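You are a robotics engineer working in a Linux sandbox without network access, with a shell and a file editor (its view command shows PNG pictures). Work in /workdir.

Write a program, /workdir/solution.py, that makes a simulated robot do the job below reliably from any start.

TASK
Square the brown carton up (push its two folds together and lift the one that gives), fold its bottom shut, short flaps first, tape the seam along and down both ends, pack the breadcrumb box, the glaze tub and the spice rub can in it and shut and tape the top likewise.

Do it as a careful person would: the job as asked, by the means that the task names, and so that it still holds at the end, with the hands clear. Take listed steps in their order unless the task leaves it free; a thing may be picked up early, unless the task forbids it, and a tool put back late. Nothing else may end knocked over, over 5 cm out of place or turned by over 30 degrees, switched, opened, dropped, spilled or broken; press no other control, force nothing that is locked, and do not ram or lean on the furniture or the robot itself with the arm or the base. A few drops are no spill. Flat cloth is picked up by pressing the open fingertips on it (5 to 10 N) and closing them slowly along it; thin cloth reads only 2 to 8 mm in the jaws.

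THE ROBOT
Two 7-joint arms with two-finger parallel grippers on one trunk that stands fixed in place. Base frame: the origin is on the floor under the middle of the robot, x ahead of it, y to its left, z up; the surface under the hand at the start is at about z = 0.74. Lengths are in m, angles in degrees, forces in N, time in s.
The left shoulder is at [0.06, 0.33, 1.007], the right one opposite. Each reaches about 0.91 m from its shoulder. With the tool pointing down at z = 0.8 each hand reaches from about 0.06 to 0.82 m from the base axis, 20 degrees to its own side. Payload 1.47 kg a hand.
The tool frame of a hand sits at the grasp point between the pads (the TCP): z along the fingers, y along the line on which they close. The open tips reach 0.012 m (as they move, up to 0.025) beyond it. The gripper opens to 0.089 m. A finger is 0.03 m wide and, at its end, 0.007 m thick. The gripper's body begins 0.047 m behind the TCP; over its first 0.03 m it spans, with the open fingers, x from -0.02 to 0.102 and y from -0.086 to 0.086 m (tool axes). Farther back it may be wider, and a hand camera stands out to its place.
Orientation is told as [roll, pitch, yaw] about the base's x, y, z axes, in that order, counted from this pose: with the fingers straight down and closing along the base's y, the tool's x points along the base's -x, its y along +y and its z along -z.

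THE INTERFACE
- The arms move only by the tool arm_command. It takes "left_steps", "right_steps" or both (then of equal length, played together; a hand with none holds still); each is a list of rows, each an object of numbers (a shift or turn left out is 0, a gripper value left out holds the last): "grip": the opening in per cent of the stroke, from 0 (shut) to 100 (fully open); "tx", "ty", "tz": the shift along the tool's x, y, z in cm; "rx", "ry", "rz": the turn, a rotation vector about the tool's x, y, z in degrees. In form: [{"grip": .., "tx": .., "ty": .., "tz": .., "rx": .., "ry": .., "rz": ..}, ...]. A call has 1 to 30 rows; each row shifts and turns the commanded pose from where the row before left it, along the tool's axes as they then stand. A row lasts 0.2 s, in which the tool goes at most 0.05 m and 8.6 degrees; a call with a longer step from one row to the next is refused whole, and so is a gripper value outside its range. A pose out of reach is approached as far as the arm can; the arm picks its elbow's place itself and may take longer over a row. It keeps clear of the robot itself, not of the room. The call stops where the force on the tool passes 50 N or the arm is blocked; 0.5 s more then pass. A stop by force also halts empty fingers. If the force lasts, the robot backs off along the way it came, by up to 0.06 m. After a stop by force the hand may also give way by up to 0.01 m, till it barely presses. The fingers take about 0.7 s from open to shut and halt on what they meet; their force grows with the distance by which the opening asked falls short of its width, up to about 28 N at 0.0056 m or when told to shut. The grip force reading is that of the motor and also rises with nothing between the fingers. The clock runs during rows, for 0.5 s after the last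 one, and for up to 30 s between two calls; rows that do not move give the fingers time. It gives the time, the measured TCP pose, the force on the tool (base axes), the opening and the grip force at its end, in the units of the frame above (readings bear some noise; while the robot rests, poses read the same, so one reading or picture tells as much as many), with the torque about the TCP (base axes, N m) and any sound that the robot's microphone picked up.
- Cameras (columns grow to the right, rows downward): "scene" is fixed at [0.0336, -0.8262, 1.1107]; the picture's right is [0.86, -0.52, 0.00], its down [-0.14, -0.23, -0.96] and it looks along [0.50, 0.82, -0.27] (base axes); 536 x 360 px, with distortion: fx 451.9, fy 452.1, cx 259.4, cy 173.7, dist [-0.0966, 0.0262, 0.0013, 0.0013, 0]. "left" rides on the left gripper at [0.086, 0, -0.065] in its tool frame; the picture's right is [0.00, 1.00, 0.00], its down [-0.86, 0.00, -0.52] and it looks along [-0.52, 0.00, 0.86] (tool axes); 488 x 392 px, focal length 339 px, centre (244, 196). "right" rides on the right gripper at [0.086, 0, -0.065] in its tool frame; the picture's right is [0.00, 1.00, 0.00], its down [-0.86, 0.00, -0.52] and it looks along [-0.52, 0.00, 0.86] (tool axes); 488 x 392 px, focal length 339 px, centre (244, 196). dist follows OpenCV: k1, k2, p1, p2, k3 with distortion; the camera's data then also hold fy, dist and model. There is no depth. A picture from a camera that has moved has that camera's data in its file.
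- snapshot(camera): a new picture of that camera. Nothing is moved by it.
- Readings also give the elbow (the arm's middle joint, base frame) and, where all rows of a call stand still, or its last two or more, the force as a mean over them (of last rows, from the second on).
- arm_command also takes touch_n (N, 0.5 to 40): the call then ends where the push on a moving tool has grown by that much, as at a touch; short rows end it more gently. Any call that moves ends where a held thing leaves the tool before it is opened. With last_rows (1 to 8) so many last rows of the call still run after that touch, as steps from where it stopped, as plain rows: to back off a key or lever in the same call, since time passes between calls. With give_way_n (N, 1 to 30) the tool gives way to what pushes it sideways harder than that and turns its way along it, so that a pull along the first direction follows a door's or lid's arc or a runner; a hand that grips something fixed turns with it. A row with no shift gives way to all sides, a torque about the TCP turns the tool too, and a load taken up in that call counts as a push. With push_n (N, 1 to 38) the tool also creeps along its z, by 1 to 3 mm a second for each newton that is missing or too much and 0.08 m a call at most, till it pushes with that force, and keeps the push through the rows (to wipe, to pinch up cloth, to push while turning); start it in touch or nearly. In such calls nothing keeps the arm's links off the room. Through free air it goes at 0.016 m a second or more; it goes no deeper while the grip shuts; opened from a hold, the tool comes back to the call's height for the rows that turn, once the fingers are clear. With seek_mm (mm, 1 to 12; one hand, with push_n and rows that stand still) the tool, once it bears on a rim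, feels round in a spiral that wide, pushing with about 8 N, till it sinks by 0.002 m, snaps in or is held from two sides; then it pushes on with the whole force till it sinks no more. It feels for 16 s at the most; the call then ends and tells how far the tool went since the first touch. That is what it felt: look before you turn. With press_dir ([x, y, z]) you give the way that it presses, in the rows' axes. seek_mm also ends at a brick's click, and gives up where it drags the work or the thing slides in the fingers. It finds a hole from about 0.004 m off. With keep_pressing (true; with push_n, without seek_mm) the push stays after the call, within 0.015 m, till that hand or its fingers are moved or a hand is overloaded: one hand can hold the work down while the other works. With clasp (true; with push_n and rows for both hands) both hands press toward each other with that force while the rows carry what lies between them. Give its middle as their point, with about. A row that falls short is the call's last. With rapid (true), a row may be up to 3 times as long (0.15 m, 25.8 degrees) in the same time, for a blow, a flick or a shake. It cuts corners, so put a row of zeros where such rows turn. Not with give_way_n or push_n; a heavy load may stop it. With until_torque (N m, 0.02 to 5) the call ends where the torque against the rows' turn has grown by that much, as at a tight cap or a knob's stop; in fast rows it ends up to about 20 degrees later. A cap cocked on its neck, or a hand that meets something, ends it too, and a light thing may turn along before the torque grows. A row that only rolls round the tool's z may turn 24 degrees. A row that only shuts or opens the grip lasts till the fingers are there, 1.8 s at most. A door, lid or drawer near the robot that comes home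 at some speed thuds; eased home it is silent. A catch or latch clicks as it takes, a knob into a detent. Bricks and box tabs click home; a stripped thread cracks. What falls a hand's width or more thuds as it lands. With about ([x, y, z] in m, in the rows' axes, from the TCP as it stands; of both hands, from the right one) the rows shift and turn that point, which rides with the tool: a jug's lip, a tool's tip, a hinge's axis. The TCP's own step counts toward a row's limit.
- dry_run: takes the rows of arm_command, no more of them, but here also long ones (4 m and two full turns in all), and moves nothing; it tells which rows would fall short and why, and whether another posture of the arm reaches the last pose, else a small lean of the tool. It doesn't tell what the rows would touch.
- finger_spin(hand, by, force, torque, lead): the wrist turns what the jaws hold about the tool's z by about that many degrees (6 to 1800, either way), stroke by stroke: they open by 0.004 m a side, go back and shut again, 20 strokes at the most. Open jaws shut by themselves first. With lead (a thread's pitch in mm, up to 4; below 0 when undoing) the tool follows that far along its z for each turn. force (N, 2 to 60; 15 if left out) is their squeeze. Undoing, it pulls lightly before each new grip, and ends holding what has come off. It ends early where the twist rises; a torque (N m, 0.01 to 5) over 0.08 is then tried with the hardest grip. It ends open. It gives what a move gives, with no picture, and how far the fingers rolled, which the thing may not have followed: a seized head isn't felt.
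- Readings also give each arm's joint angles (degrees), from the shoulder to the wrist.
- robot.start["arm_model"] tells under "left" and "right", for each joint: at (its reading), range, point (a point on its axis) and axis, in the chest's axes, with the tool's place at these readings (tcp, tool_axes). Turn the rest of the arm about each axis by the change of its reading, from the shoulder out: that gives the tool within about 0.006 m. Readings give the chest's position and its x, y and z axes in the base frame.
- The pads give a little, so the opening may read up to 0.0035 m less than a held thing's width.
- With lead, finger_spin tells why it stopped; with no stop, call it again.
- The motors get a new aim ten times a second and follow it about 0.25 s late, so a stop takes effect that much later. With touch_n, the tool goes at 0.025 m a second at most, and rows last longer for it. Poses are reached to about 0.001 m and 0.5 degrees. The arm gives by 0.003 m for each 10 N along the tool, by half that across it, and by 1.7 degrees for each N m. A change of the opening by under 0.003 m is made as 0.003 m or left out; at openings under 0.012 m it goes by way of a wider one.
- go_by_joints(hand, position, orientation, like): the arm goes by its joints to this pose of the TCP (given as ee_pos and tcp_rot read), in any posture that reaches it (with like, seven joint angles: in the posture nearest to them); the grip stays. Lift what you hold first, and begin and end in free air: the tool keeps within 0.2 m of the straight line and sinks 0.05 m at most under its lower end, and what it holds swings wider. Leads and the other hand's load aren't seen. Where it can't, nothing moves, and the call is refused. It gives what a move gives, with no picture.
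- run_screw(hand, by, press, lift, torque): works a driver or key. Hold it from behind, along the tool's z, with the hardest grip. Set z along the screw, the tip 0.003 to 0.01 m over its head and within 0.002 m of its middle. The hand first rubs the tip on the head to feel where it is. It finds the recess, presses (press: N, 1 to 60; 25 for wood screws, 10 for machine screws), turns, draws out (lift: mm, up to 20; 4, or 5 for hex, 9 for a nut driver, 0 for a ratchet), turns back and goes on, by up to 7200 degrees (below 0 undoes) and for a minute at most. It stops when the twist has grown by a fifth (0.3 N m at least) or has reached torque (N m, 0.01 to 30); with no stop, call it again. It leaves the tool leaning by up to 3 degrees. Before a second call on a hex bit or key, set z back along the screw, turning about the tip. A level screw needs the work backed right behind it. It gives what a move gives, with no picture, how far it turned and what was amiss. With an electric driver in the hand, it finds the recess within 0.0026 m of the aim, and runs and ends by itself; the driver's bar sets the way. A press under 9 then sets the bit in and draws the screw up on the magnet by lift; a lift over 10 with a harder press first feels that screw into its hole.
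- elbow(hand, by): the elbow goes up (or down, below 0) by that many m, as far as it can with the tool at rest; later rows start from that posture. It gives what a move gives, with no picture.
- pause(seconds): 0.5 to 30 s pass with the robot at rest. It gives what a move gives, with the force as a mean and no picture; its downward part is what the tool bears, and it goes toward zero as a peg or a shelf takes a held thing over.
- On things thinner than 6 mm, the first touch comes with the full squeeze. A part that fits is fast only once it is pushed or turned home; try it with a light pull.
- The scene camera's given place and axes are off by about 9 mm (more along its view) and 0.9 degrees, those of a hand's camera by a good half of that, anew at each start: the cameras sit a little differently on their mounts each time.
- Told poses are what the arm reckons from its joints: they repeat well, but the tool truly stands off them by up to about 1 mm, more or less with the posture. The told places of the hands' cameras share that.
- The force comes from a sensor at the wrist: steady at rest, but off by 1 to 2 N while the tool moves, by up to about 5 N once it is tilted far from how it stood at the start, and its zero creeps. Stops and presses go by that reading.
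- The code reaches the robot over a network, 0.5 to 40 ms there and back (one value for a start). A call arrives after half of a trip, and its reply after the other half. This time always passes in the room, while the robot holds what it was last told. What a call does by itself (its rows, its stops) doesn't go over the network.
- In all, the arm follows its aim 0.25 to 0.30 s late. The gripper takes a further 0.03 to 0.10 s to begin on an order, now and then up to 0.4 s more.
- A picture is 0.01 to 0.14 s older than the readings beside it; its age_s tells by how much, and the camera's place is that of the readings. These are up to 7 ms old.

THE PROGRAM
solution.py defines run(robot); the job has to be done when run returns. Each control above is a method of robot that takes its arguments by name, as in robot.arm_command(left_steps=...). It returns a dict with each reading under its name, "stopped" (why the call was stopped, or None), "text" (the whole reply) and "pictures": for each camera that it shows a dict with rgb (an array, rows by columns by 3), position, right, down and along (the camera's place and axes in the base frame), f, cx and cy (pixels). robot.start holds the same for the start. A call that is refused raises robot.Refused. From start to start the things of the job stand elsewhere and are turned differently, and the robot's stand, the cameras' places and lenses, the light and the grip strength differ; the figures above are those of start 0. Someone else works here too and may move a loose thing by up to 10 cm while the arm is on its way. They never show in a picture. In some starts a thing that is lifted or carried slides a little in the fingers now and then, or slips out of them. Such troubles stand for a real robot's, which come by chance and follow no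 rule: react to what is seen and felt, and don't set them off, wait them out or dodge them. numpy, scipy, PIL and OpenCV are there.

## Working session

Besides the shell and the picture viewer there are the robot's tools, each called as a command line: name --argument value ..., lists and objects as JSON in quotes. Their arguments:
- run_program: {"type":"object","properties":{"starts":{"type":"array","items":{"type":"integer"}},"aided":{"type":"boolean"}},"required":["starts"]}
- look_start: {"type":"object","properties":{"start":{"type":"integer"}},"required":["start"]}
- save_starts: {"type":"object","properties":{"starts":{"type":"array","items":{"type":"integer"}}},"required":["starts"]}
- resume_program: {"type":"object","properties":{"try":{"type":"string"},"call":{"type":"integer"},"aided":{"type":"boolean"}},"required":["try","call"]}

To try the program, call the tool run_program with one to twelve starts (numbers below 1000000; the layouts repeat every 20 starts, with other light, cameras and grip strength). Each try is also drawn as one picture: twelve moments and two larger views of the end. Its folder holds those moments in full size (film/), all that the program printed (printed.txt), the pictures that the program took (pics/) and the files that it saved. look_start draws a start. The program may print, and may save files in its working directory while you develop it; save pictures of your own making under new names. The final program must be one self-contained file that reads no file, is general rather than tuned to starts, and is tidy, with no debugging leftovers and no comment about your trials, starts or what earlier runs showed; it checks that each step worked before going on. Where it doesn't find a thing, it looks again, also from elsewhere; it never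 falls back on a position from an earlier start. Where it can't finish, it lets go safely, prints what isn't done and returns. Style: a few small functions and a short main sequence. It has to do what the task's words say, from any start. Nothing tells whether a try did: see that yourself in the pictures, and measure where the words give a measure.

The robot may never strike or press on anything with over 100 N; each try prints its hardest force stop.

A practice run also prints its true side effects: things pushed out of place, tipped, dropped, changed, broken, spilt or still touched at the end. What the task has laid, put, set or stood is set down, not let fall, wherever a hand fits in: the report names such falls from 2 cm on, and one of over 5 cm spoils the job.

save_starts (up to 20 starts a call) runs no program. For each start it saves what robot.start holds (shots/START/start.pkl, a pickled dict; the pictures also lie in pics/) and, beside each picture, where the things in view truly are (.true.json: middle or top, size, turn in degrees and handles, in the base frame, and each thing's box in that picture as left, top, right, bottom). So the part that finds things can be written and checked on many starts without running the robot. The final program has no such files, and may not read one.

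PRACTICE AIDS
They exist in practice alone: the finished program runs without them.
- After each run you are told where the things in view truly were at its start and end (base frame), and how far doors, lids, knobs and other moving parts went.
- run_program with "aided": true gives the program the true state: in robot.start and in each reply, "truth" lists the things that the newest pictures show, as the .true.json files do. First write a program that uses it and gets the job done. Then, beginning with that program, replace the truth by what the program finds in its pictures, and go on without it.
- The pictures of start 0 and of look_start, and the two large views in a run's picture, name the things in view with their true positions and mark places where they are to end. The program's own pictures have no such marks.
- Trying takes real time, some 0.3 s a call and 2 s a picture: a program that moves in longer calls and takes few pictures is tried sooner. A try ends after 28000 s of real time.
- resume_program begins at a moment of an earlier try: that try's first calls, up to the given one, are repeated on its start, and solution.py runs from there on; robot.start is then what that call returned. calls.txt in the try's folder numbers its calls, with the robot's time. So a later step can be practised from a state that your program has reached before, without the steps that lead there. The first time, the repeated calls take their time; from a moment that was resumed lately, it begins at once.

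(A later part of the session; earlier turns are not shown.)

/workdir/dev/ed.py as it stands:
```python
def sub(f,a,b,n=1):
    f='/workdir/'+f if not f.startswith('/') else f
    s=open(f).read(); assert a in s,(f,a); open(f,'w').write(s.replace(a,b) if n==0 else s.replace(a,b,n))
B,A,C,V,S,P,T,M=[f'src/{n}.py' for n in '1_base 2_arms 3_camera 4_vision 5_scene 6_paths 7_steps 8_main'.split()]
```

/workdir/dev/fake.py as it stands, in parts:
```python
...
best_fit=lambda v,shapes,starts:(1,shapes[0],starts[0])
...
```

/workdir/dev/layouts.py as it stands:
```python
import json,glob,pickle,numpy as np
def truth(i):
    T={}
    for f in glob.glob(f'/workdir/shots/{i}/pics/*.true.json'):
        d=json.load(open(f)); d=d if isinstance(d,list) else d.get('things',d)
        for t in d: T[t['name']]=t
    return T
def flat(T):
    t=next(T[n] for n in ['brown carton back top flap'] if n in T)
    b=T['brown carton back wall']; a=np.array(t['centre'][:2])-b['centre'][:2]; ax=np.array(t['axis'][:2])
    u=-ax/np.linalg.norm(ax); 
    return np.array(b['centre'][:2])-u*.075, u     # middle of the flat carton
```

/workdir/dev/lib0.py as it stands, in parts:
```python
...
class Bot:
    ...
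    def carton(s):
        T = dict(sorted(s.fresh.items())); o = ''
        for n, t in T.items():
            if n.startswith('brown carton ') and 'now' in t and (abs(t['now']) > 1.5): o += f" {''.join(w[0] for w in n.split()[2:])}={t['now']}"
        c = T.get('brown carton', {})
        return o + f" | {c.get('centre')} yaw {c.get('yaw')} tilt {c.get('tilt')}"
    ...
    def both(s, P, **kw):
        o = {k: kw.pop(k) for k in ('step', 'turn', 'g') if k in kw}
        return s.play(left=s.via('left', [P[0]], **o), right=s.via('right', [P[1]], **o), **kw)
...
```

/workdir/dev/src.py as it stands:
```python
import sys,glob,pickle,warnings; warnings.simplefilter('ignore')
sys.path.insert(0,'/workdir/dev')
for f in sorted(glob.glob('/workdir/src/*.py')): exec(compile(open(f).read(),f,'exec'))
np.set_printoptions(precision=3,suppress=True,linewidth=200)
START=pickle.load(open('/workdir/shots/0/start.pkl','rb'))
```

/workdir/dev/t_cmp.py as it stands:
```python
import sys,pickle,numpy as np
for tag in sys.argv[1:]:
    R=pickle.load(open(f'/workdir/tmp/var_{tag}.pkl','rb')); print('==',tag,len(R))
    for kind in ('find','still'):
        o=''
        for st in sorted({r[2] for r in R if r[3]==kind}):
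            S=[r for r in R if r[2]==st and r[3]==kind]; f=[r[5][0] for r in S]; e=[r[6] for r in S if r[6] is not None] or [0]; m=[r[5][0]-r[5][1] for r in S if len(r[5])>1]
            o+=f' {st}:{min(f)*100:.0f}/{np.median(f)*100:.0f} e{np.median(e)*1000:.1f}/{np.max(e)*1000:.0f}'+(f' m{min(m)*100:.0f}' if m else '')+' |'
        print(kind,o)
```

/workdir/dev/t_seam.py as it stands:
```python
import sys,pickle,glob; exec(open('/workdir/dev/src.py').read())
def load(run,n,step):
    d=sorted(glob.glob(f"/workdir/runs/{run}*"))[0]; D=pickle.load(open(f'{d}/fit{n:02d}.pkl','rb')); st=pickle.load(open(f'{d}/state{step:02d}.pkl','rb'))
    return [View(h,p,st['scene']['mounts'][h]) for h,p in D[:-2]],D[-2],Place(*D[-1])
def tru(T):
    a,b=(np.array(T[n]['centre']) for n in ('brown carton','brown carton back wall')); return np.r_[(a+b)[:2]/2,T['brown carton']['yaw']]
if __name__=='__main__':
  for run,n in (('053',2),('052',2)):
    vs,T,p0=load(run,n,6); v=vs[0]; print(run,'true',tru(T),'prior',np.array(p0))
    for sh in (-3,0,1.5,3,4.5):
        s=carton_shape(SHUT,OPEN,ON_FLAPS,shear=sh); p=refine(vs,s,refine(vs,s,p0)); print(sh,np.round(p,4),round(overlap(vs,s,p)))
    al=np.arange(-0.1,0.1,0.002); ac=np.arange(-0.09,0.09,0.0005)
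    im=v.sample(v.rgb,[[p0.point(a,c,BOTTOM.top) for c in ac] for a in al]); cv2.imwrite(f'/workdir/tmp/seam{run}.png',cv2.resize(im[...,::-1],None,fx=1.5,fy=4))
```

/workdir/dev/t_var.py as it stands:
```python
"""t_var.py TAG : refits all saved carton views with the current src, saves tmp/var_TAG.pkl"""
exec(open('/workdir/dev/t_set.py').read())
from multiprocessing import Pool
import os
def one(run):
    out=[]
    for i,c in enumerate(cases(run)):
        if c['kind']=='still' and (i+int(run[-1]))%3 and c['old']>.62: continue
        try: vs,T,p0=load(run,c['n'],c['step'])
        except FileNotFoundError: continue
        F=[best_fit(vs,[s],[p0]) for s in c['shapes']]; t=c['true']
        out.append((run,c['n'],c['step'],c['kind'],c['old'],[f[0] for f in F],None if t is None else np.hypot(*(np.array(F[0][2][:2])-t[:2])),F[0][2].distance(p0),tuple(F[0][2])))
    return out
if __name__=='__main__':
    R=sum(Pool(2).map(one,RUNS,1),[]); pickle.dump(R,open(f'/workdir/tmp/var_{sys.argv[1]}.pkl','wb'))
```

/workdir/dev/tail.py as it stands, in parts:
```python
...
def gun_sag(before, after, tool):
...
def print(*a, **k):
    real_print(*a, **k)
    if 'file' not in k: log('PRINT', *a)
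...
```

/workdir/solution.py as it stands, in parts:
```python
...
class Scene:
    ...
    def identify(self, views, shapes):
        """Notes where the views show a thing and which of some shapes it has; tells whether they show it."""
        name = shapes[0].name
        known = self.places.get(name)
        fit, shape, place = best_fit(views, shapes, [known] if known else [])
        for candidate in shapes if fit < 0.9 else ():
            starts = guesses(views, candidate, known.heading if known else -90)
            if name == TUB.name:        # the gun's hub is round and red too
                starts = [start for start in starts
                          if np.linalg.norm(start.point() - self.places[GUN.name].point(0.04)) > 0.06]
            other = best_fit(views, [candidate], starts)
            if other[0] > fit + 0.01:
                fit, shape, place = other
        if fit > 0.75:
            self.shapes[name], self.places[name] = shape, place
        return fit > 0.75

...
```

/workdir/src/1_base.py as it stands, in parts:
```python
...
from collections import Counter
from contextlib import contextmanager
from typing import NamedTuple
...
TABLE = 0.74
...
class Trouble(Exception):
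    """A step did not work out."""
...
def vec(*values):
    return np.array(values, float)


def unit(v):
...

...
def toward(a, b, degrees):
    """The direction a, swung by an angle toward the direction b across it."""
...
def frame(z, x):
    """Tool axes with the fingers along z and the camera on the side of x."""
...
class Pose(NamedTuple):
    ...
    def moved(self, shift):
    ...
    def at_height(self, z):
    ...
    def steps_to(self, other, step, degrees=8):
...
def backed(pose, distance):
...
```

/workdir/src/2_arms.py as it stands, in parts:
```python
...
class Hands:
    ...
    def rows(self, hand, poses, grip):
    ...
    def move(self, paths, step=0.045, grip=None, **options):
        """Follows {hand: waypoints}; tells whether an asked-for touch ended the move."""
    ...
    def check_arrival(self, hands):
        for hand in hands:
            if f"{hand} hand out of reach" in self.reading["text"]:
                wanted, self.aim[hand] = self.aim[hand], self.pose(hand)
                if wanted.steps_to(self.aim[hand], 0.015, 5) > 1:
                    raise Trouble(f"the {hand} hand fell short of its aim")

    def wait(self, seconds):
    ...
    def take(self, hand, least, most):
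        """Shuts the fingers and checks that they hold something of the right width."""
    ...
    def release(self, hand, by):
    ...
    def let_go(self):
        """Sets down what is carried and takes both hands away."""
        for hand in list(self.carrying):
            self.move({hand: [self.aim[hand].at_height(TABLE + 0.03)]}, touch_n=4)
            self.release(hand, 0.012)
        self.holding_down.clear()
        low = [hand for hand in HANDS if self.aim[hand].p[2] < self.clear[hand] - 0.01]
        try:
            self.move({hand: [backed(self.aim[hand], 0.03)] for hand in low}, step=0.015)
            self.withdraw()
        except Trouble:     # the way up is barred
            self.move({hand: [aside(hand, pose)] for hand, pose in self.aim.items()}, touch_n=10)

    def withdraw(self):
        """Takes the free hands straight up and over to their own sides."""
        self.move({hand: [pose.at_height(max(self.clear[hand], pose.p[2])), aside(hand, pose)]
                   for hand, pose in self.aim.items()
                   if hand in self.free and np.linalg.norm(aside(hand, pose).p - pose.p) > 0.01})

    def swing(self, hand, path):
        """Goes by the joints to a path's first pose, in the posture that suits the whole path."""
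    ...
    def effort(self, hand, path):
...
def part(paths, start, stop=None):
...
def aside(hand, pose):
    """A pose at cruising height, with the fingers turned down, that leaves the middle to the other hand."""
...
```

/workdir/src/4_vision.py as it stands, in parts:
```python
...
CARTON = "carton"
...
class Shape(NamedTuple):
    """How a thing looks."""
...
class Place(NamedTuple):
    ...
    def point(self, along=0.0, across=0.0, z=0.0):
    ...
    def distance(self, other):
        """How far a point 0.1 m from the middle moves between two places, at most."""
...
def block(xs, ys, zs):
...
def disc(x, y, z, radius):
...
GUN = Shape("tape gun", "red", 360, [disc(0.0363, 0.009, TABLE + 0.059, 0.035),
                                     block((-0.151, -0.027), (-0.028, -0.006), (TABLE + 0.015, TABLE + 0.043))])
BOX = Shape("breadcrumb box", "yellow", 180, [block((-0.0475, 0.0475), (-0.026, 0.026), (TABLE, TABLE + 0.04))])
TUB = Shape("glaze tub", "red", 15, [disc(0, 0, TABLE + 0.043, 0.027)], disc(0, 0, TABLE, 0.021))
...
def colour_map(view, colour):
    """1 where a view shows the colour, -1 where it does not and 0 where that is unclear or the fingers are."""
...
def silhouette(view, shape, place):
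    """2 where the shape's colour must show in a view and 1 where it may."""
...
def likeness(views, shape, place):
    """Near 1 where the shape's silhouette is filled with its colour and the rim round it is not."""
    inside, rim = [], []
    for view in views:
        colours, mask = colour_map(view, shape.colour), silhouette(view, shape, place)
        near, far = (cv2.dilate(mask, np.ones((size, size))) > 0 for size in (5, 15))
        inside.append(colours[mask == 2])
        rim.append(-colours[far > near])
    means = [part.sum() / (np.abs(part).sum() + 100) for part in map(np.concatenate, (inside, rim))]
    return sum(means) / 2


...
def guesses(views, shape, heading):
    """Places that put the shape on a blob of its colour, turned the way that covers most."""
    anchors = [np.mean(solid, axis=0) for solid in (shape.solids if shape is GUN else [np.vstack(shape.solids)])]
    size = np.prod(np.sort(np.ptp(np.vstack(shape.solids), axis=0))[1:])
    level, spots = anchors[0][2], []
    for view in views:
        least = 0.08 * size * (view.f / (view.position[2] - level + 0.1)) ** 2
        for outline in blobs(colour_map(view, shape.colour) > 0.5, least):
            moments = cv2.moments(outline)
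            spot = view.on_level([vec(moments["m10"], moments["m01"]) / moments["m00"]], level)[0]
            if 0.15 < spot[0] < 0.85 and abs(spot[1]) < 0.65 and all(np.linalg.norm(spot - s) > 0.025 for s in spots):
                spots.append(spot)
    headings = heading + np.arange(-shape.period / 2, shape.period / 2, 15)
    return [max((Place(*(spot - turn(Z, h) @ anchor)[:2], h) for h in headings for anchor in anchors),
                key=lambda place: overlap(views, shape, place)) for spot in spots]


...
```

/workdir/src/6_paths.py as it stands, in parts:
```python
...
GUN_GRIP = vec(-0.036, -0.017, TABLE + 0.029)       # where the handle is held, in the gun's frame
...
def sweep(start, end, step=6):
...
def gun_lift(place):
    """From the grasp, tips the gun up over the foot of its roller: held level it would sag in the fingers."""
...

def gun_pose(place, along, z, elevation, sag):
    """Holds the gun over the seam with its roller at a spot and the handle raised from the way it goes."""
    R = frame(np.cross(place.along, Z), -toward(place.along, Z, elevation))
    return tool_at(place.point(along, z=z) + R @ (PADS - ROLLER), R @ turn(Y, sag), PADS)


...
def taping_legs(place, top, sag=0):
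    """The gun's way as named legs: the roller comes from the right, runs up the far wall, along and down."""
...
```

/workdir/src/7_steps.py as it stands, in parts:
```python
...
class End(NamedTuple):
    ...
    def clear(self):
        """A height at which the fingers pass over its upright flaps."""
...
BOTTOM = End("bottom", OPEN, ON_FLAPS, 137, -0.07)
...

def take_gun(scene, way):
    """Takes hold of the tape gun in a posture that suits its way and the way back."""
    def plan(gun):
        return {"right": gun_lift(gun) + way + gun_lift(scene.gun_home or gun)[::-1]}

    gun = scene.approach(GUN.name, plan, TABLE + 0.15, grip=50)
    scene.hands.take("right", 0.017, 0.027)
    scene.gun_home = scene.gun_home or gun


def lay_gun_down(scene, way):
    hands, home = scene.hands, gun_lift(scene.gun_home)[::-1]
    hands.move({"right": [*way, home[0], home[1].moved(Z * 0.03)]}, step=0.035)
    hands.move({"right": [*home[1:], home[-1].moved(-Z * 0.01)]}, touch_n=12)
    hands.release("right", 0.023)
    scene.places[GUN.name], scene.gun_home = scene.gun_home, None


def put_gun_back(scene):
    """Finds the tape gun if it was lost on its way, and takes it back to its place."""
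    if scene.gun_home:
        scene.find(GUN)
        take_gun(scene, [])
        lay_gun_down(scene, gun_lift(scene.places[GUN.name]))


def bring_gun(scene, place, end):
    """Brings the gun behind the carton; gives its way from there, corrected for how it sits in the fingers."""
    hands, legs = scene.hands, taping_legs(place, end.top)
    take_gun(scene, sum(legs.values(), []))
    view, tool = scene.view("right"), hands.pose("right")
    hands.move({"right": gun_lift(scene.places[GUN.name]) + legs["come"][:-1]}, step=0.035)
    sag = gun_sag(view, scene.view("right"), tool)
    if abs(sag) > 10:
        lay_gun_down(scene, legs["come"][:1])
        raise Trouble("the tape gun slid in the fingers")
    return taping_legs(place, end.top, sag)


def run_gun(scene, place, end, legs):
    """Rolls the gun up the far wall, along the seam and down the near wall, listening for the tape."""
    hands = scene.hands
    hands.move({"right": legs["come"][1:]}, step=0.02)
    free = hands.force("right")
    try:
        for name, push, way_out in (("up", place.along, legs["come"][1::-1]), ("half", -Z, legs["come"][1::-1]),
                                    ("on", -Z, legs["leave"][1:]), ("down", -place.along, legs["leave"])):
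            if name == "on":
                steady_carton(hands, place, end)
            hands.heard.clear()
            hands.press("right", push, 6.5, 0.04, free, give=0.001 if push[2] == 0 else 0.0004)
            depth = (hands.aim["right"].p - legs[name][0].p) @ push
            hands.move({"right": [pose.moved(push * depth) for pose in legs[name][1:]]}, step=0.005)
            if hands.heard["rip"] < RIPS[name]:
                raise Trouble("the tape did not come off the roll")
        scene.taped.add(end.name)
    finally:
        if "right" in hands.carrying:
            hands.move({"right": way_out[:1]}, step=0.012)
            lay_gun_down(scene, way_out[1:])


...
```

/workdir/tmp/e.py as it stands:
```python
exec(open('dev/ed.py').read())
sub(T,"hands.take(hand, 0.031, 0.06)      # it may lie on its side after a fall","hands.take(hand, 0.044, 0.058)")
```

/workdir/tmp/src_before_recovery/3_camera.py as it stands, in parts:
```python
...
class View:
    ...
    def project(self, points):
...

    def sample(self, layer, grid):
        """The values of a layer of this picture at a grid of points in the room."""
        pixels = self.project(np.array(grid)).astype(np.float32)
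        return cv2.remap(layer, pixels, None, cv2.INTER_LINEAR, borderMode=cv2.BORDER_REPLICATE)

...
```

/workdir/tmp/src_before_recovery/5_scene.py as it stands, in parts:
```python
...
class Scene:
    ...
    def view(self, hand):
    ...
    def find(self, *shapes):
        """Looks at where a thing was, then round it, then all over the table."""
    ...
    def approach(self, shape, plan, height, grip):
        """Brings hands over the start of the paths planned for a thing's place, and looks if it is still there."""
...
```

View /workdir/tmp/a.png

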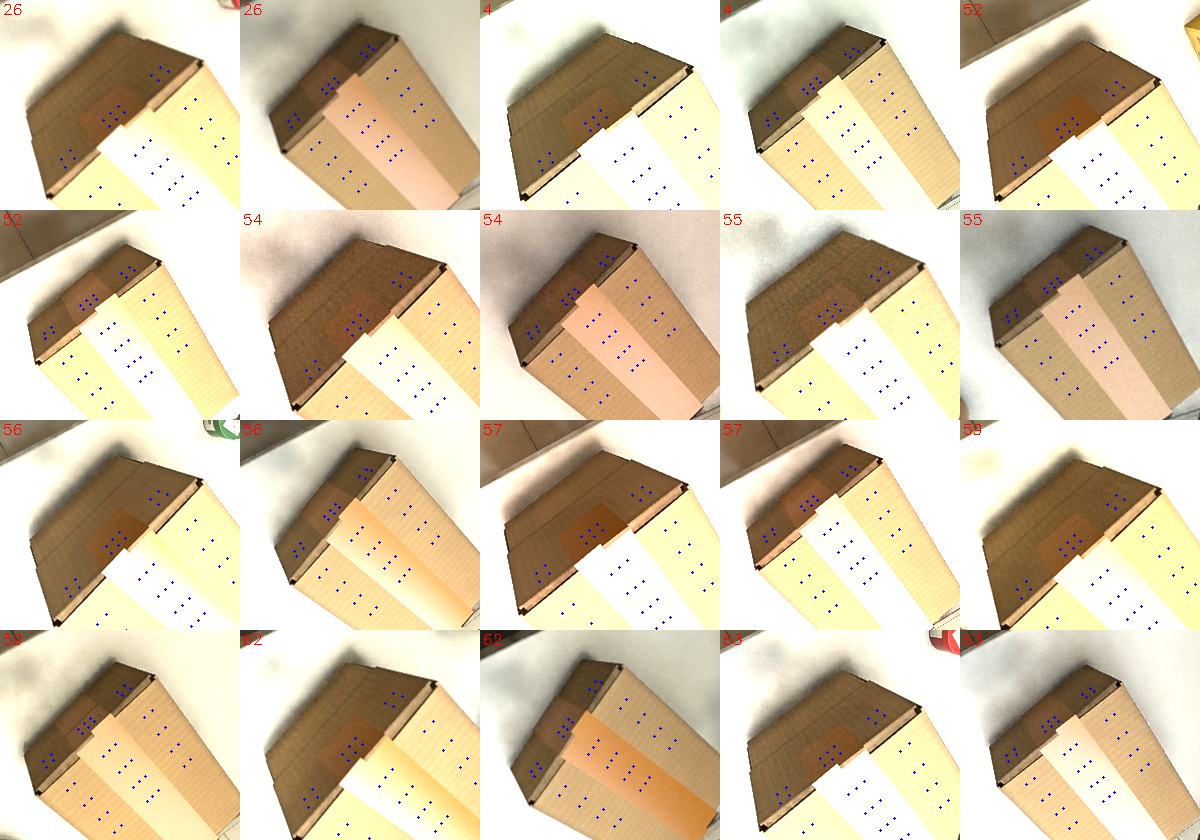

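```bash
cd /workdir && grep -E "^(295|314) " runs/068_start53/log.txt | sed 's/.*left hand out/left hand out/'; grep -h "out of reach" runs/06[248]_*/log.txt | sed 's/|.*\(left\|right\) hand out of reach, approached as far as the arm can/ \1/' | cut -c1-260 | head -30; grep -n "^ *29[5-7]" runs/068_start53/calls.txt | cut -c1-400
```

```text
left hand out of reach, approached as far as the arm can: row 2 (row 2: the arm would meet the other arm; short by 0.014 m and 0.0 degrees)
left hand out of reach, approached as far as the arm can: row 2 (row 2: the arm would meet the other arm; short by 0.006 m and 0.0 degrees)
253 412.0 tape>run_gun>lay_gun_down right=21  right: row 2 (row 2: the arm is stretched; short by 0.024 m and 0.0 degrees)
277 497.0 pack>put_in>ready right=15  right: row 15 (row 15: the arm would meet the other arm; short by 0.004 m and 0.0 degrees)
279 498.9 pack>put_in right=5 touch_n=5  right: row 1 (row 1: the arm would meet the other arm; short by 0.006 m and 0.0 degrees)
281 501.1 pack>let_go>withdraw right=17  right: row 2 (row 2: the arm would meet the other arm; short by 0.015 m and 0.0 degrees)
282 501.9 let_go right=2  right: row 1 (row 1: the arm would meet the other arm; short by 0.015 m and 0.0 degrees)
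283 502.6 let_go right=2  right: row 1 (row 1: the arm would meet the other arm; short by 0.015 m and 0.0 degrees)
284 503.4 let_go right=2  right: row 1 (row 1: the arm would meet the other arm; short by 0.015 m and 0.0 degrees)
285 504.2 let_go right=2  right: row 1 (row 1: the arm would meet the other arm; short by 0.015 m and 0.0 degrees)
286 504.9 let_go right=2  right: row 1 (row 1: the arm would meet the other arm; short by 0.015 m and 0.0 degrees)
287 505.7 let_go right=2  right: row 1 (row 1: the arm would meet the other arm; short by 0.015 m and 0.0 degrees)
288 506.5 let_go right=2  right: row 1 (row 1: the arm would meet the other arm; short by 0.015 m and 0.0 degrees)
289 507.2 let_go right=2  right: row 1 (row 1: the arm would meet the other arm; short by 0.015 m and 0.0 degrees)
290 508.0 let_go right=2  right: row 1 (row 1: the arm would meet the other arm; short by 0.015 m and 0.0 degrees)
295 513.8 spread_long_flaps>find>views_from>withdraw left=7 right=7  left: row 2 (row 2: the arm would meet the other arm; short by 0.014 m and 0.0 degrees)
296 514.5 let_go left=3  left: row 1 (row 1: the arm would meet the other arm; short by 0.005 m and 0.0 degrees)
314 553.9 spread_long_flaps>find>views_from>withdraw left=7 right=7  left: row 2 (row 2: the arm would meet the other arm; short by 0.006 m and 0.0 degrees)
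315 554.7 let_go>withdraw left=6  left: row 1 (row 1: the arm would meet the other arm; short by 0.004 m and 0.0 degrees)
295:295 513.8 s arm_command
296:296 514.5 s arm_command
297:297 524.1 s arm_command
```

```bash
cd /workdir && python3 - <<'E'
exec(open('dev/ed.py').read())
sub(A,'''        for hand in hands:
            if f"{hand} hand out of reach" in self.reading["text"]:
                wanted, self.aim[hand] = self.aim[hand], self.pose(hand)
                if wanted.steps_to(self.aim[hand], 0.015, 5) > 1:
                    raise Trouble(f"the {hand} hand fell short of its aim")
''','''        """A row that is out of reach for one hand ends the call for both."""
        if "out of reach" in self.reading["text"]:
            short = max(self.aim[hand].steps_to(self.pose(hand), 0.015, 5) for hand in hands)
            self.aim.update({hand: self.pose(hand) for hand in hands})
            if short > 1:
                raise Trouble("a hand fell short of its aim")
''')
sub(A,'''        try:
            self.move({hand: [backed(self.aim[hand], 0.03)] for hand in low}, step=0.015)
            self.withdraw()
        except Trouble:     # the way up is barred
            self.move({hand: [aside(hand, pose)] for hand, pose in self.aim.items()}, touch_n=10)

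    def withdraw(self):
        """Takes the free hands straight up and over to their own sides."""
        self.move({hand: [pose.at_height(max(self.clear[hand], pose.p[2])), aside(hand, pose)]
                   for hand, pose in self.aim.items()
                   if hand in self.free and np.linalg.norm(aside(hand, pose).p - pose.p) > 0.01})
''','''        with suppress(Trouble):
            self.move({hand: [backed(self.aim[hand], 0.03)] for hand in low}, step=0.015)
        self.withdraw()

    def withdraw(self):
        """Takes the free hands straight up and over to their own sides."""
        paths = {hand: [pose.at_height(max(self.clear[hand], pose.p[2])), aside(hand, pose)]
                 for hand, pose in self.aim.items()
                 if hand in self.free and np.linalg.norm(aside(hand, pose).p - pose.p) > 0.01}
        try:
            self.move(paths)
        except Trouble:     # the way up is barred
            if self.move(part(paths, 1), touch_n=10):
                raise
''')
sub(B,"from contextlib import contextmanager","from contextlib import contextmanager, suppress")
sub(C,'''    def sample(self, layer, grid):''','''    def covers(self, point):
        return np.all(np.abs(self.project(point) - self.centre) < self.centre + 20)

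    def sample(self, layer, grid):''')
sub(V,'''    inside, rim = [], []
''','''    if not any(view.covers(place.point(z=TABLE + 0.03)) for view in views):
        return 0
    inside, rim = [], []
''')
E
export OMP_NUM_THREADS=1; python3 dev/t_var.py v3;  python3 dev/t_cmp.py v3; grep -B3 -h "slipped out" runs/0[56]*/log.txt | grep -v "^!!!!\|^PRINT\|FIT\|snap" | cut -c1-330 | sed 's/ F\[[^]]*\]//g; s/; the commanded pose is now the measured one//'
```

```text
== v3 868
find  1:91/95 e1.5/4 m26 | 2:85/93 e1.6/3 m37 | 3:90/93 e1.8/4 m27 | 4:87/93 e1.6/3 | 5:92/95 e1.8/4 m27 | 6:91/96 e1.4/4 m2 | 8:88/96 e1.9/5 m39 | 9:91/94 e2.1/8 m34 | 10:86/93 e2.3/5 m6 | 11:88/94 e1.7/5 | 12:87/93 e1.8/4 | 13:87/93 e1.8/6 | 15:90/95 e2.1/5 m3 | 16:92/96 e2.1/4 | 17:94/96 e1.9/4 m10 | 18:96/97 e1.3/3 m1 |
still  1:0/0 e4.2/40 | 2:66/84 e1.9/24 | 3:80/91 e2.7/5 | 4:68/84 e2.9/10 | 5:70/80 e4.9/10 | 6:74/80 e4.7/6 | 8:52/62 e4.1/8 | 9:96/97 e3.1/6 | 10:75/95 e3.0/5 | 14:80/85 e2.2/4 | 15:61/90 e2.0/37 | 16:72/82 e2.6/9 | 17:63/79 e1.4/4 | 18:68/79 e4.5/8 |
305 522.6 pack left=4 |L [0.44 0.132 0.791] w75.6 |R [0.419 -0.33  1.177] w0.0
306 524.3 pack>take>grip left=1 |L [0.439 0.132 0.791] w53.3 |R [0.419 -0.33  1.177] w0.0
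307 526.0 pack left=30 |L [0.44 0.133 0.975] w0.0 |R [0.419 -0.33  1.177] w0.0 STOP stopped in row 6 (left hand): the held thing left the tool
--
   INHAND 23cm [ 37. -17.   1.] 0.0 1 T [-0.13 -0.29 -0.01] grip 27.8
189 264.4 experiment right=5 |L [0.439 0.03 1.177] w0.0 |R [0.484 -0.42  0.894] w0.0 STOP stopped in row 4 (right hand): the held thing left the tool heard: thud
--
343 579.1 pack>take>shift left=1 |L [0.467 0.235 0.788] w51.2 STRAIN6 q[-4  6 15 151 -16 10 20] |R [0.42 -0.33  1.176] w0.0
344 582.5 pack left=30 |L [0.454 0.128 0.987] w0.0 |R [0.42 -0.33  1.176] w0.0 STOP stopped in row 15 (left hand): the held thing left the tool heard: thud
--
354 591.2 pack>put_in>take>shift left=1 |L [0.633 0.358 0.791] w54.0 |R [0.42 -0.33  1.178] w0.0 GRIP27.7
355 592.9 pack>put_in left=27 |L [0.633 0.358 0.936] w0.0 |R [0.42 -0.33  1.178] w0.0 STOP stopped in row 5 (left hand): the held thing left the tool
--
378 634.3 pack>put_in>take>shift left=1 |L [0.627 0.359 0.791] w54.0 |R [0.501 -0.33  1.211] w0.0 GRIP27.7
379 636.1 pack>put_in left=27 |L [0.627 0.36 0.975] w0.0 |R [0.501 -0.33  1.211] w0.0 STOP stopped in row 6 (left hand): the held thing left the tool heard: thud
--
157 271.8 tape>bring_gun>take_gun>take>shift right=1 |L [0.346 -0.121 0.939] w73.9 |R [0.427 -0.506 0.769] w22.1 GRIP20.1
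159 276.7 tape>bring_gun right=30 |L [0.344 -0.122 0.942] w72.0 |R [0.476 -0.414 1.063] w0.0 STOP stopped in row 19 (right hand): the held thing left the tool heard: thud
--
290 524.6 pack>put_in>take>shift left=1 |L [0.266 0.126 0.787] w51.2 |R [0.42 -0.33  1.178] w0.0 GRIP27.5
291 526.9 pack>put_in left=30 |L [0.27 0.11 0.986] w0.0 |R [0.42 -0.33  1.178] w0.0 STOP stopped in row 9 (left hand): the held thing left the tool heard: thud
```

```bash
cd /workdir && python3 - <<'E'
exec(open('dev/ed.py').read())
sub(V,'''    if not any(view.covers(place.point(z=TABLE + 0.03)) for view in views):
        return 0
''','')
sub(C,'''        return np.all(np.abs(self.project(point) - self.centre) < self.centre + 20)''','''        return np.all(np.abs(self.project(point) - self.centre) < self.centre)''')
sub(S,'''            starts = guesses(views, candidate, known.heading if known else -90)
            if name == TUB.name:        # the gun's hub is round and red too
                starts = [start for start in starts
                          if np.linalg.norm(start.point() - self.places[GUN.name].point(0.04)) > 0.06]
            other = best_fit(views, [candidate], starts)
            if other[0] > fit + 0.01:
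                fit, shape, place = other
''','''            for start in guesses(views, candidate, known.heading if known else -90):
                if name == TUB.name and np.linalg.norm(start.point() - self.places[GUN.name].point(0.04)) < 0.06:
                    continue        # the gun's hub is round and red too
                other = best_fit(views, [candidate], [start])
                if other[0] > fit + 0.01 and any(view.covers(other[2].point(z=TABLE)) for view in views):
                    fit, shape, place = other
''')
E
cat dev/t_survey.py | head -30; sed -n 1,200p dev/fake.py | cut -c1-170 | head -90
```

```text
import pickle
from PIL import Image
def eye_pose(eye, target, up):
    along = unit(target - eye); down = -unit(up - along * (up @ along))
    mount = np.column_stack([Y, unit(vec(-0.8566, 0, -0.516)), unit(vec(-0.516, 0, 0.8566))])
    return tool_at(eye, np.column_stack([np.cross(down, along), down, along]) @ mount.T, vec(0.086, 0, -0.065))
SURVEY = {"left": [((0.45, 0.12, 1.25), (0.62, -0.05), -80), ((0.42, 0.16, 1.25), (0.46, 0.14), 0), ((0.45, 0.22, 1.2), (0.58, -0.08), 60)],
          "right": [((0.45, -0.26, 1.25), (0.62, -0.15), 80), ((0.42, -0.30, 1.25), (0.46, -0.28), 0), ((0.45, -0.36, 1.2), (0.58, -0.1), -60)]}
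def run(robot):
    H = Hands(robot); out = [(h, robot.start['pictures'][h]) for h in HANDS]; T = {t['name']: t for t in robot.start['truth']}
    def snap(h):
        r = robot.snapshot(camera=h); out.append((h, r['pictures'][h])); T.update({t['name']: t for t in r['truth']})
        poses.append(H.pose(h))
    poses = [H.pose(h) for h in HANDS]
    H.withdraw()
    for h in HANDS:
        for eye, target, up in SURVEY[h]:
            P = eye_pose(vec(*eye), vec(*target, TABLE), toward(X, Y, up))
            H.swing(h, [P]); print(h, P.p.round(3), H.joints(h), H.reading['t']); snap(h)
        H.withdraw()
    pickle.dump((out, [tuple(p) for p in poses], T), open('survey.pkl', 'wb'))
    if abs(T['brown carton']['centre'][0] - .43) < .002 and abs(T['brown carton']['yaw'] + 90) < .5:
        out.clear(); poses.clear()
        H.swing('right', [Pose(vec(.45, -.25, 1.1), frame(-Z, Y))])
        H.swing('left', [eye_pose(vec(.45, .03, 1.25), vec(.45, -.25, 1.13), Z)])
        for g in (0, 62, 100):
            H.grip('right', g); snap('left'); poses.append(H.pose('right')); print(H.width('right'))
        pickle.dump((out, [tuple(p) for p in poses]), open('profile.pkl', 'wb'))
"""kinematic stand-in for the robot: checks code and postures over the 20 layouts"""
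import warnings; warnings.simplefilter('ignore')
import sys,pickle,glob,time,traceback
sys.path.insert(0,'/workdir/dev')
from layouts import truth,flat
for f in sorted(glob.glob('/workdir/src/*.py')): exec(compile(open(f).read(),f,'exec'))
import os; VERB=os.environ.get('V'); LIM=float(os.environ.get('LIM',4)); STEPS=eval(os.environ.get('STEPS','range(99)'))
GUNS={0:(.45,-.43,10),2:(.40,-.46,10),4:(.53,-.40,10),6:(.54,-.44,10),8:(.42,-.42,20),10:(.42,-.4,10),11:(.47,-.42,36),16:(.47,-.40,10),17:(.623,-.383,5),18:(.5,-.45,20),
class Fake:
    class Refused(Exception): pass
    def __init__(s,i):
        s.start=pickle.load(open(f'/workdir/shots/{i}/start.pkl','rb')); s.A={h:Arm(s.start,h) for h in HANDS}
        s.q={h:np.array(s.start[h+'_joint angles']) for h in HANDS}; s.P={h:s.A[h].forward(s.q[h])[0] for h in HANDS}; s.t=0; s.near=s.handle=1; s.gun=0; s.why={}; s.wors
        s.start=dict(s.start,**s.reply())
    def reply(s):
        r=dict(t=s.t,stopped=None,text='heard: rip, rip, rip, rip, rip')
        for h in HANDS:
            r[h+'_ee_pos']=s.P[h].p; r[h+'_tcp_rot']=Rotation.from_matrix(s.P[h].R@TOOL_DOWN).as_euler('xyz',degrees=True)
            r[h+'_joint angles']=s.q[h]; r[h+'_wrist_force']=s.P[h].p*0+np.random.randn(3)*30; r[h+'_grip_width']=s.g[h]
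        return r
    def arm_command(s,**k):
        for i in range(30):
            for h,r in [(h,k[h+'_steps'][i]) for h in HANDS if i<len(k.get(h+'_steps',[]))]:
                d=vec(r['tx'],r['ty'],r['tz'])/100; w=vec(r['rx'],r['ry'],r['rz']); assert np.linalg.norm(d)<=.05 and np.linalg.norm(w)<=8.6
                P=s.P[h]; s.P[h]=Pose(P.p+P.R@d,P.R@Rotation.from_rotvec(w,degrees=True).as_matrix())
                q=s.A[h].solve(s.P[h],s.q[h],.03)
                if q is None: raise Trouble(f'{h} out of reach at {s.P[h].p.round(3)} q={s.q[h].round()}')
                s.q[h]=q; s.see(h,'rows')
        s.t+=.5+.2*max(len(k.get(h+'_steps',[])) for h in HANDS); return s.reply()
    def pause(s,seconds): s.t+=seconds; return s.reply()
    def see(s,h,how):
        A=s.A[h]; q=s.q[h]; w=A.strain(q)
        def body(h):
            P,pts,ax=s.A[h].forward(s.q[h]); wr=P.p-.25*P.R[:,2]
            return np.vstack([P.p-np.outer(np.linspace(.07,.25,6),P.R[:,2]),np.linspace(pts[5],pts[3],8)])
        d=np.linalg.norm(body('left')[:,None]-body('right'),axis=2).min()
        if d<s.near: s.near=d; s.nearwhy=(np.unravel_index(np.linalg.norm(body('left')[:,None]-body('right'),axis=2).argmin(),(14,14)),s.P['left'].p.round(2),s.P['right']
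        if h=='right' and any(f.name=='run_gun' for f in traceback.extract_stack()) or s.gun:
            P,pts,ax=s.A['right'].forward(s.q['right']); e=P.p-.118*P.R[:,0]-pts[2]; s.handle=min(s.handle,np.linalg.norm(e-ax[2]*(e@ax[2])))
        P,pts,ax=A.forward(q); L=s.leaf
        balls=[(P.p,.02),(P.p-.06*P.R[:,2],.05),(P.p+P.R@vec(.086,.025,-.075),.025),(P.p+P.R@vec(.086,-.025,-.075),.025),(P.p-.14*P.R[:,2],.05),(P.p-.21*P.R[:,2],.045),(P
        for n,(c,r) in enumerate(balls):
            u=(c-L.point())@L.along; v=(c-L.point())@L.across+.0965-.02; z=c[2]-TABLE; t=np.clip((v*.5+z*.866),0,.305)
            d=np.linalg.norm([max(0,abs(u)-.21),v-t*.5,z-t*.866])-r
            if d<s.lf[0]: s.lf=(d,h[0]+str(n)+(f'{c.round(2)}' if VERB else ''))
        if w>s.worst[h]:
            _,pts,ax=A.forward(q); s.worst[h]=w
            fn=[f.name+':'+str(f.lineno) for f in traceback.extract_stack() if 'src/' in f.filename]
            s.why[h]=f"{how} {'>'.join(fn[:4])} p={s.P[h].p.round(2)} q={q.round().astype(int)} elbow y={pts[3][1]:.2f} z={pts[3][2]:.2f} out={(pts[3]+.1*ax[3])[1]:.3f}"
    def go_by_joints(s,hand,position,orientation,like):
        s.t+=1+np.abs(s.q[hand]-like).max()/60; s.q[hand]=np.array(like); s.P[hand]=s.A[hand].forward(s.q[hand])[0]; s.see(hand,'joints'); return s.reply()
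def setup(i):
    T=truth(i); R=Fake(i); S=Scene(Hands(R)); c,u=flat(T)
    tp=lambda n:Place(*T[n]['centre'][:2],T[n]['yaw'])
    P={'carton':Place(*c,np.degrees(np.arctan2(u[1],u[0]))),'tape gun':tp('red tape gun') if 'red tape gun' in T else Place(*GUNS[i]),**{g.name:tp(g.name) for g in GOODS}
    L=tp('carton leaflet') if 'carton leaflet' in T else {11:Place(.738,-.011,-86),13:Place(.812,-.056,-78),15:Place(.824,-.035,-106),17:Place(.799,-.048,-91),18:Place(.7
    R.leaf=L; R.lf=(1,''); f=L.point(0,-.0965); a=L.along[0]/L.along[1]
    def survey(s): [s.hands.swing(h, [Pose(vec(0.47, y, 1.13), frame(-Z, -Y))]) for h,y in (('right',-.28),('left',.18))]; a_=s.hands.arms['left']; a_.wall=R.A['left'].wa
    JOB[0]=('survey',survey); return R,S
Scene.view=lambda s,h:None
Scene.identify=lambda s,v,shapes:s.shapes.__setitem__(shapes[0].name,shapes[0]) or True
gun_sag=lambda *a:4
colour_map=lambda *a:0
seam_line=lambda v,place,top:(place,1)
best_fit=lambda v,shapes,starts:(1,shapes[0],starts[0])
refine=lambda v,sh,p:p
tints=lambda v:(1,1,1)
class V0:
    def sample(s,l,g): return np.ones(99)
Scene.view=lambda s,h:V0()
Hands.take=lambda s,h,*a:s.carrying.__setitem__(h,0)
Hands.press=lambda s,h,d,*a,**k:s.shift(h,d*.01)
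def pinch(hands,poses_at,gaps,way,n): hands.move(poses_at(0),step=.005); return 0
real_postures=Arm.postures
NAMES='J1 J2 J3 J4 J5 J6 J7 straight J4hi wrist swivel low in wall pole'.split()
def terms(A,joints):
    _, points, axes = A.forward(joints); housing = points[3] + 0.1 * axes[3]
    return f"q={joints.round().astype(int)} p={A.forward(joints)[0].p.round(2)} out={housing[1]:.3f}/{A.wall:.2f} ey={points[3][1]:.2f} ez={points[3][2]:.2f}"
def explain(A,path,now):
    global MOST_STRAIN
    keep=MOST_STRAIN; MOST_STRAIN=300; F=real_postures(A,path,now); MOST_STRAIN=keep; o=''
    for st,q in F[:2]:
        poses=path[:1]
        for pose in path[1:]: poses+=poses[-1].line_to(pose,poses[-1].steps_to(pose,.05,12))
        w=(0,q); sw=A.swing_strain(now,q)
        for P in poses:
            q=A.solve(P,q)
            if q is None: break
            if A.strain(q)>w[0]: w=(A.strain(q),q)
        o+=f'\n        best {st:.0f} swing {sw:.0f} {terms(A,w[1])}'
```

```bash
cd /workdir && python3 - <<'E'
exec(open('/workdir/dev/t_seam.py').read().split("if __name__")[0])
vs,T,p=load('068_start58',30,6); g=Place(.52,-.196,29)
al=np.arange(-.17,.17,.001); ac=np.arange(.08,-.08,-.001); rows=[]
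for z in (.034,.052):
    rows.append(np.vstack([v.sample(v.rgb,[[g.point(a,c,TABLE+z) for a in al] for c in ac]) for v in vs[3:6]]))
im=cv2.resize(np.hstack(rows),None,fx=2,fy=2)
for k in range(2):
  for a in np.arange(-.15,.16,.05): im[::6,int((a+.17)*2000)+680*k]=(0,0,255)
for k in range(3):
  for c in (-.05,0,.05): im[int((.08-c)*2000)+320*k,::6]=(0,0,255)
cv2.imwrite('/workdir/tmp/a.png',im[...,::-1])
st=pickle.load(open('/workdir/runs/068_start58/state06.pkl','rb')); print(st['model']['arm_model']['right']['range'], st['scene']['places'])
E
```

```text
[[-175.0, 175.0], [-116.0, 118.0], [-175.0, 175.0], [-3.0, 181.0], [-175.0, 175.0], [-95.0, 178.0], [-175.0, 175.0]] {'carton': ('Place', (np.float64(0.4259752049722047), np.float64(-0.09782790050803784), np.float64(-165.14133551358225))), 'tape gun': ('Place', (np.float64(0.4598375252115425), np.float64(-0.4801168192307045), np.float64(11.994258224767698))), 'breadcrumb box': ('Place', (np.float64(0.3129893590858463), np.float64(0.13860603352791911), np.float64(-80.68241753544348))), 'glaze tub': ('Place', (np.float64(0.4376352796978985), np.float64(0.14474605822786776), np.float64(-97.5))), 'spice rub can': ('Place', (np.float64(0.3567970027273239), np.float64(0.2419414272207758), np.float64(-97.5)))}
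```

View /workdir/tmp/a.png

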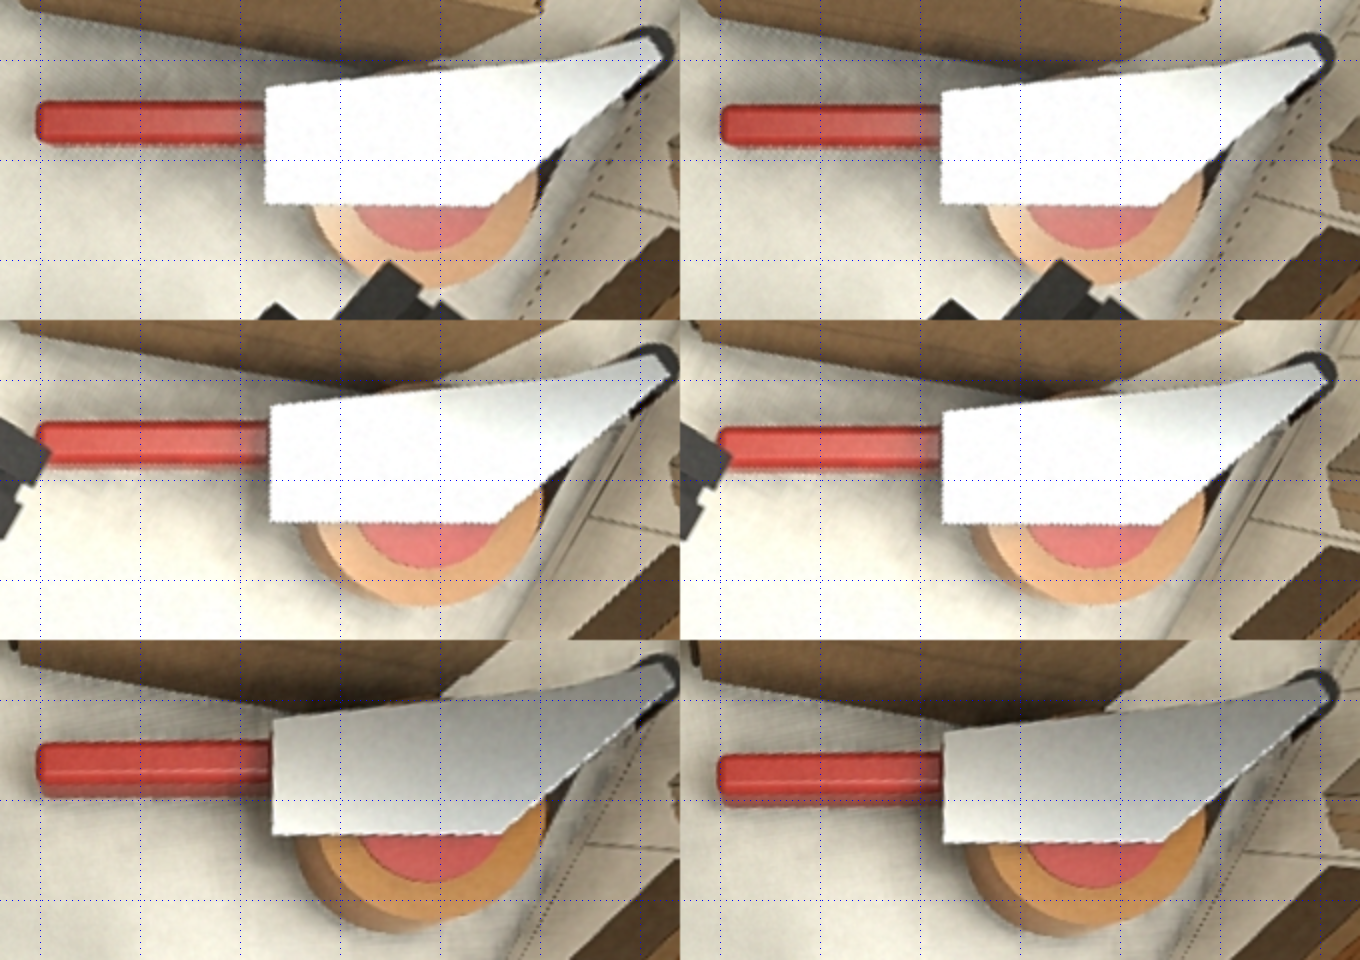

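```bash
cd /workdir && python3 - <<'E'
exec(open('dev/ed.py').read())
sub(V,'''BOX = Shape("breadcrumb box"''','''GUN_OVER = GUN._replace(solids=[disc(0.038, -0.007, TABLE + 0.052, 0.038)[14:23],      # with its plate up
                                block((-0.151, -0.037), (0.007, 0.029), (TABLE + 0.007, TABLE + 0.035))])
BOX = Shape("breadcrumb box"''')
sub(V,'''(shape.solids if shape is GUN else [np.vstack(shape.solids)])]''','''([np.vstack(shape.solids)] if shape.name == CARTON else shape.solids)]''')
sub(P,'''def gun_pose(place''','''def fetching_path(gun, side, carton, home, unwind):
    """Lifts the gun by its handle's end till it hangs, swings its nose ahead and lays it down with its hub up."""
    laying = []
    for angle in range(70, -1, -10):
        back, up, _ = 0.275 * toward(X, Y, angle)
        spot = home.point(0.15 - back + 0.04 * angle / 70, GUN_GRIP[1], GUN_GRIP[2] + up + 0.03 * (angle == 70))
        laying.append(Pose(spot, frame(toward(-Z, home.along, 50 * angle / 70), home.along)))
    grip = gun.point(-0.125, GUN_GRIP[1] * side, GUN_GRIP[2] + 0.003)
    grasp = Pose(grip, frame(toward(-Z, unit(carton.point(z=grip[2]) - grip), 20), gun.along * side))
    twist = (gun.heading - home.heading + 90 * (1 - side)) % 360 - unwind
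    hanging = [Pose(laying[0].p, frame(-Z, toward(home.along, home.across, angle))) for angle in sweep(twist, 0, 45)]
    return [grasp, grasp.moved(Z * 0.1), Pose(vec(*grip[:2], laying[0].p[2]), hanging[0].R), *hanging, *laying]


def gun_pose(place''')
s=open(T).read(); a=s.index('def take_gun'); b=s.index('def run_gun')
s=s[:a]+'''def lay_gun_down(scene, way):
    hands, home = scene.hands, gun_lift(scene.gun_home)[::-1]
    hands.move({"right": [*way, home[0], home[1].moved(Z * 0.03)]}, step=0.035)
    hands.move({"right": [*home[1:], home[-1].moved(-Z * 0.01)]}, touch_n=12)
    hands.release("right", 0.023)
    scene.places[GUN.name], scene.gun_home = scene.gun_home, None


def put_gun_back(scene):
    """Finds the tape gun if it was lost on its way, and takes it back to its place."""
    def plan(gun):
        paths = [fetching_path(gun, side, scene.places[CARTON], home, unwind) for unwind in (0, 360)]
        return {"right": min(paths, key=lambda path: hands.effort("right", path))}

    hands, home = scene.hands, scene.gun_home
    if home is None:
        return
    side = 1 if scene.find(GUN, GUN_OVER) is GUN else -1
    path = plan(scene.approach(GUN.name, plan, BOTTOM.clear, grip=45))
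    hands.take("right", 0.017, 0.032)
    hands.move(part(path, 1), step=0.02)
    hands.release("right", 0.023)
    scene.places[GUN.name] = home
    if scene.find(GUN, GUN_OVER) is not GUN or scene.places[GUN.name].distance(home) > 0.04:
        raise Trouble("the tape gun does not lie as it did")
    scene.gun_home = None


def bring_gun(scene, place, end):
    """Brings the gun behind the carton; gives its way from there, corrected for how it sits in the fingers."""
    def plan(gun):
        return {"right": gun_lift(gun) + sum(legs.values(), []) + gun_lift(gun)[::-1]}

    hands, legs = scene.hands, taping_legs(place, end.top)
    gun = scene.approach(GUN.name, plan, TABLE + 0.15, grip=50)
    hands.take("right", 0.017, 0.027)
    scene.gun_home = gun
    view, tool = scene.view("right"), hands.pose("right")
    hands.move({"right": gun_lift(gun) + legs["come"][:-1]}, step=0.035)
    sag = gun_sag(view, scene.view("right"), tool)
    if abs(sag) > 10:
        lay_gun_down(scene, legs["come"][:1])
        raise Trouble("the tape gun slid in the fingers")
    return taping_legs(place, end.top, sag)


'''+s[b:]
open(T,'w').write(s)
E
cat > dev/x2.py <<'E'

def experiment(scene):
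    scene.gun_home = scene.places[GUN.name]
    put_gun_back(scene)
E
python3 - <<'E'
exec(open('/workdir/dev/t_seam.py').read().split("if __name__")[0])
import time
for run,n,step in (('068_start58',28,6),('068_start58',30,6),('068_start58',34,6),('068_start58',26,6),('068_start57',114,6)):
    vs,T,p=load(run,n,step)
    if run.endswith('57'): continue
    for sh in (GUN,GUN_OVER):
        t=time.time(); F=[best_fit(vs,[sh],[g]) for g in guesses(vs,sh,11)]
        print(n,sh is GUN,[(round(f[0],2),np.round(f[2],3).tolist()) for f in sorted(F,key=lambda f:-f[0])[:2]],round(time.time()-t,1))
E
```

```text
28 True [(np.float32(0.19), [0.535, -0.287, -124.943]), (np.float32(0.14), [0.504, -0.348, -77.371])] 0.1
28 False [(np.float32(0.44), [0.519, -0.193, 29.965]), (np.float32(0.18), [0.406, -0.219, 40.907])] 0.1
30 True [(np.float32(0.47), [0.411, 0.174, -73.097]), (np.float32(0.43), [0.421, 0.173, -89.781])] 0.5
30 False [(np.float32(0.55), [0.519, -0.194, 29.214]), (np.float32(0.29), [0.431, 0.2, -37.582])] 0.3
34 True [(np.float32(0.46), [0.411, 0.173, -72.159]), (np.float32(0.42), [0.423, 0.174, -93.714])] 0.5
34 False [(np.float32(0.55), [0.519, -0.194, 29.224]), (np.float32(0.26), [0.428, 0.198, -35.022])] 0.3
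26 True [(np.float32(0.97), [0.459, -0.482, 10.221]), (np.float32(0.97), [0.459, -0.482, 10.268])] 0.1
26 False [(np.float32(0.32), [0.423, -0.51, -125.093]), (np.float32(0.26), [0.542, -0.364, 69.668])] 0.1
```

```bash
cd /workdir && python3 - <<'E'
exec(open('/workdir/dev/t_seam.py').read().split("if __name__")[0])
vs,T,p=load('068_start58',30,6); ims=[]
for v in (vs[0],vs[3],vs[4],vs[5]):
    m=np.dstack([((colour_map(v,'red')+1)*127).astype(np.uint8)]*3).copy(); s=silhouette(v,GUN_OVER,Place(.519,-.194,29.2))
    cv2.drawContours(m,cv2.findContours((s==2).astype(np.uint8),cv2.RETR_LIST,cv2.CHAIN_APPROX_NONE)[0],-1,(0,0,255),1); ims.append(m)
print([round(float(likeness([v],GUN_OVER,Place(.519,-.194,29.2))),2) for v in vs])
cv2.imwrite('/workdir/tmp/a.png',np.hstack(ims))
E
```

```text
[0.05, 0.07, 0.05, 0.92, 0.92, 0.94]
```

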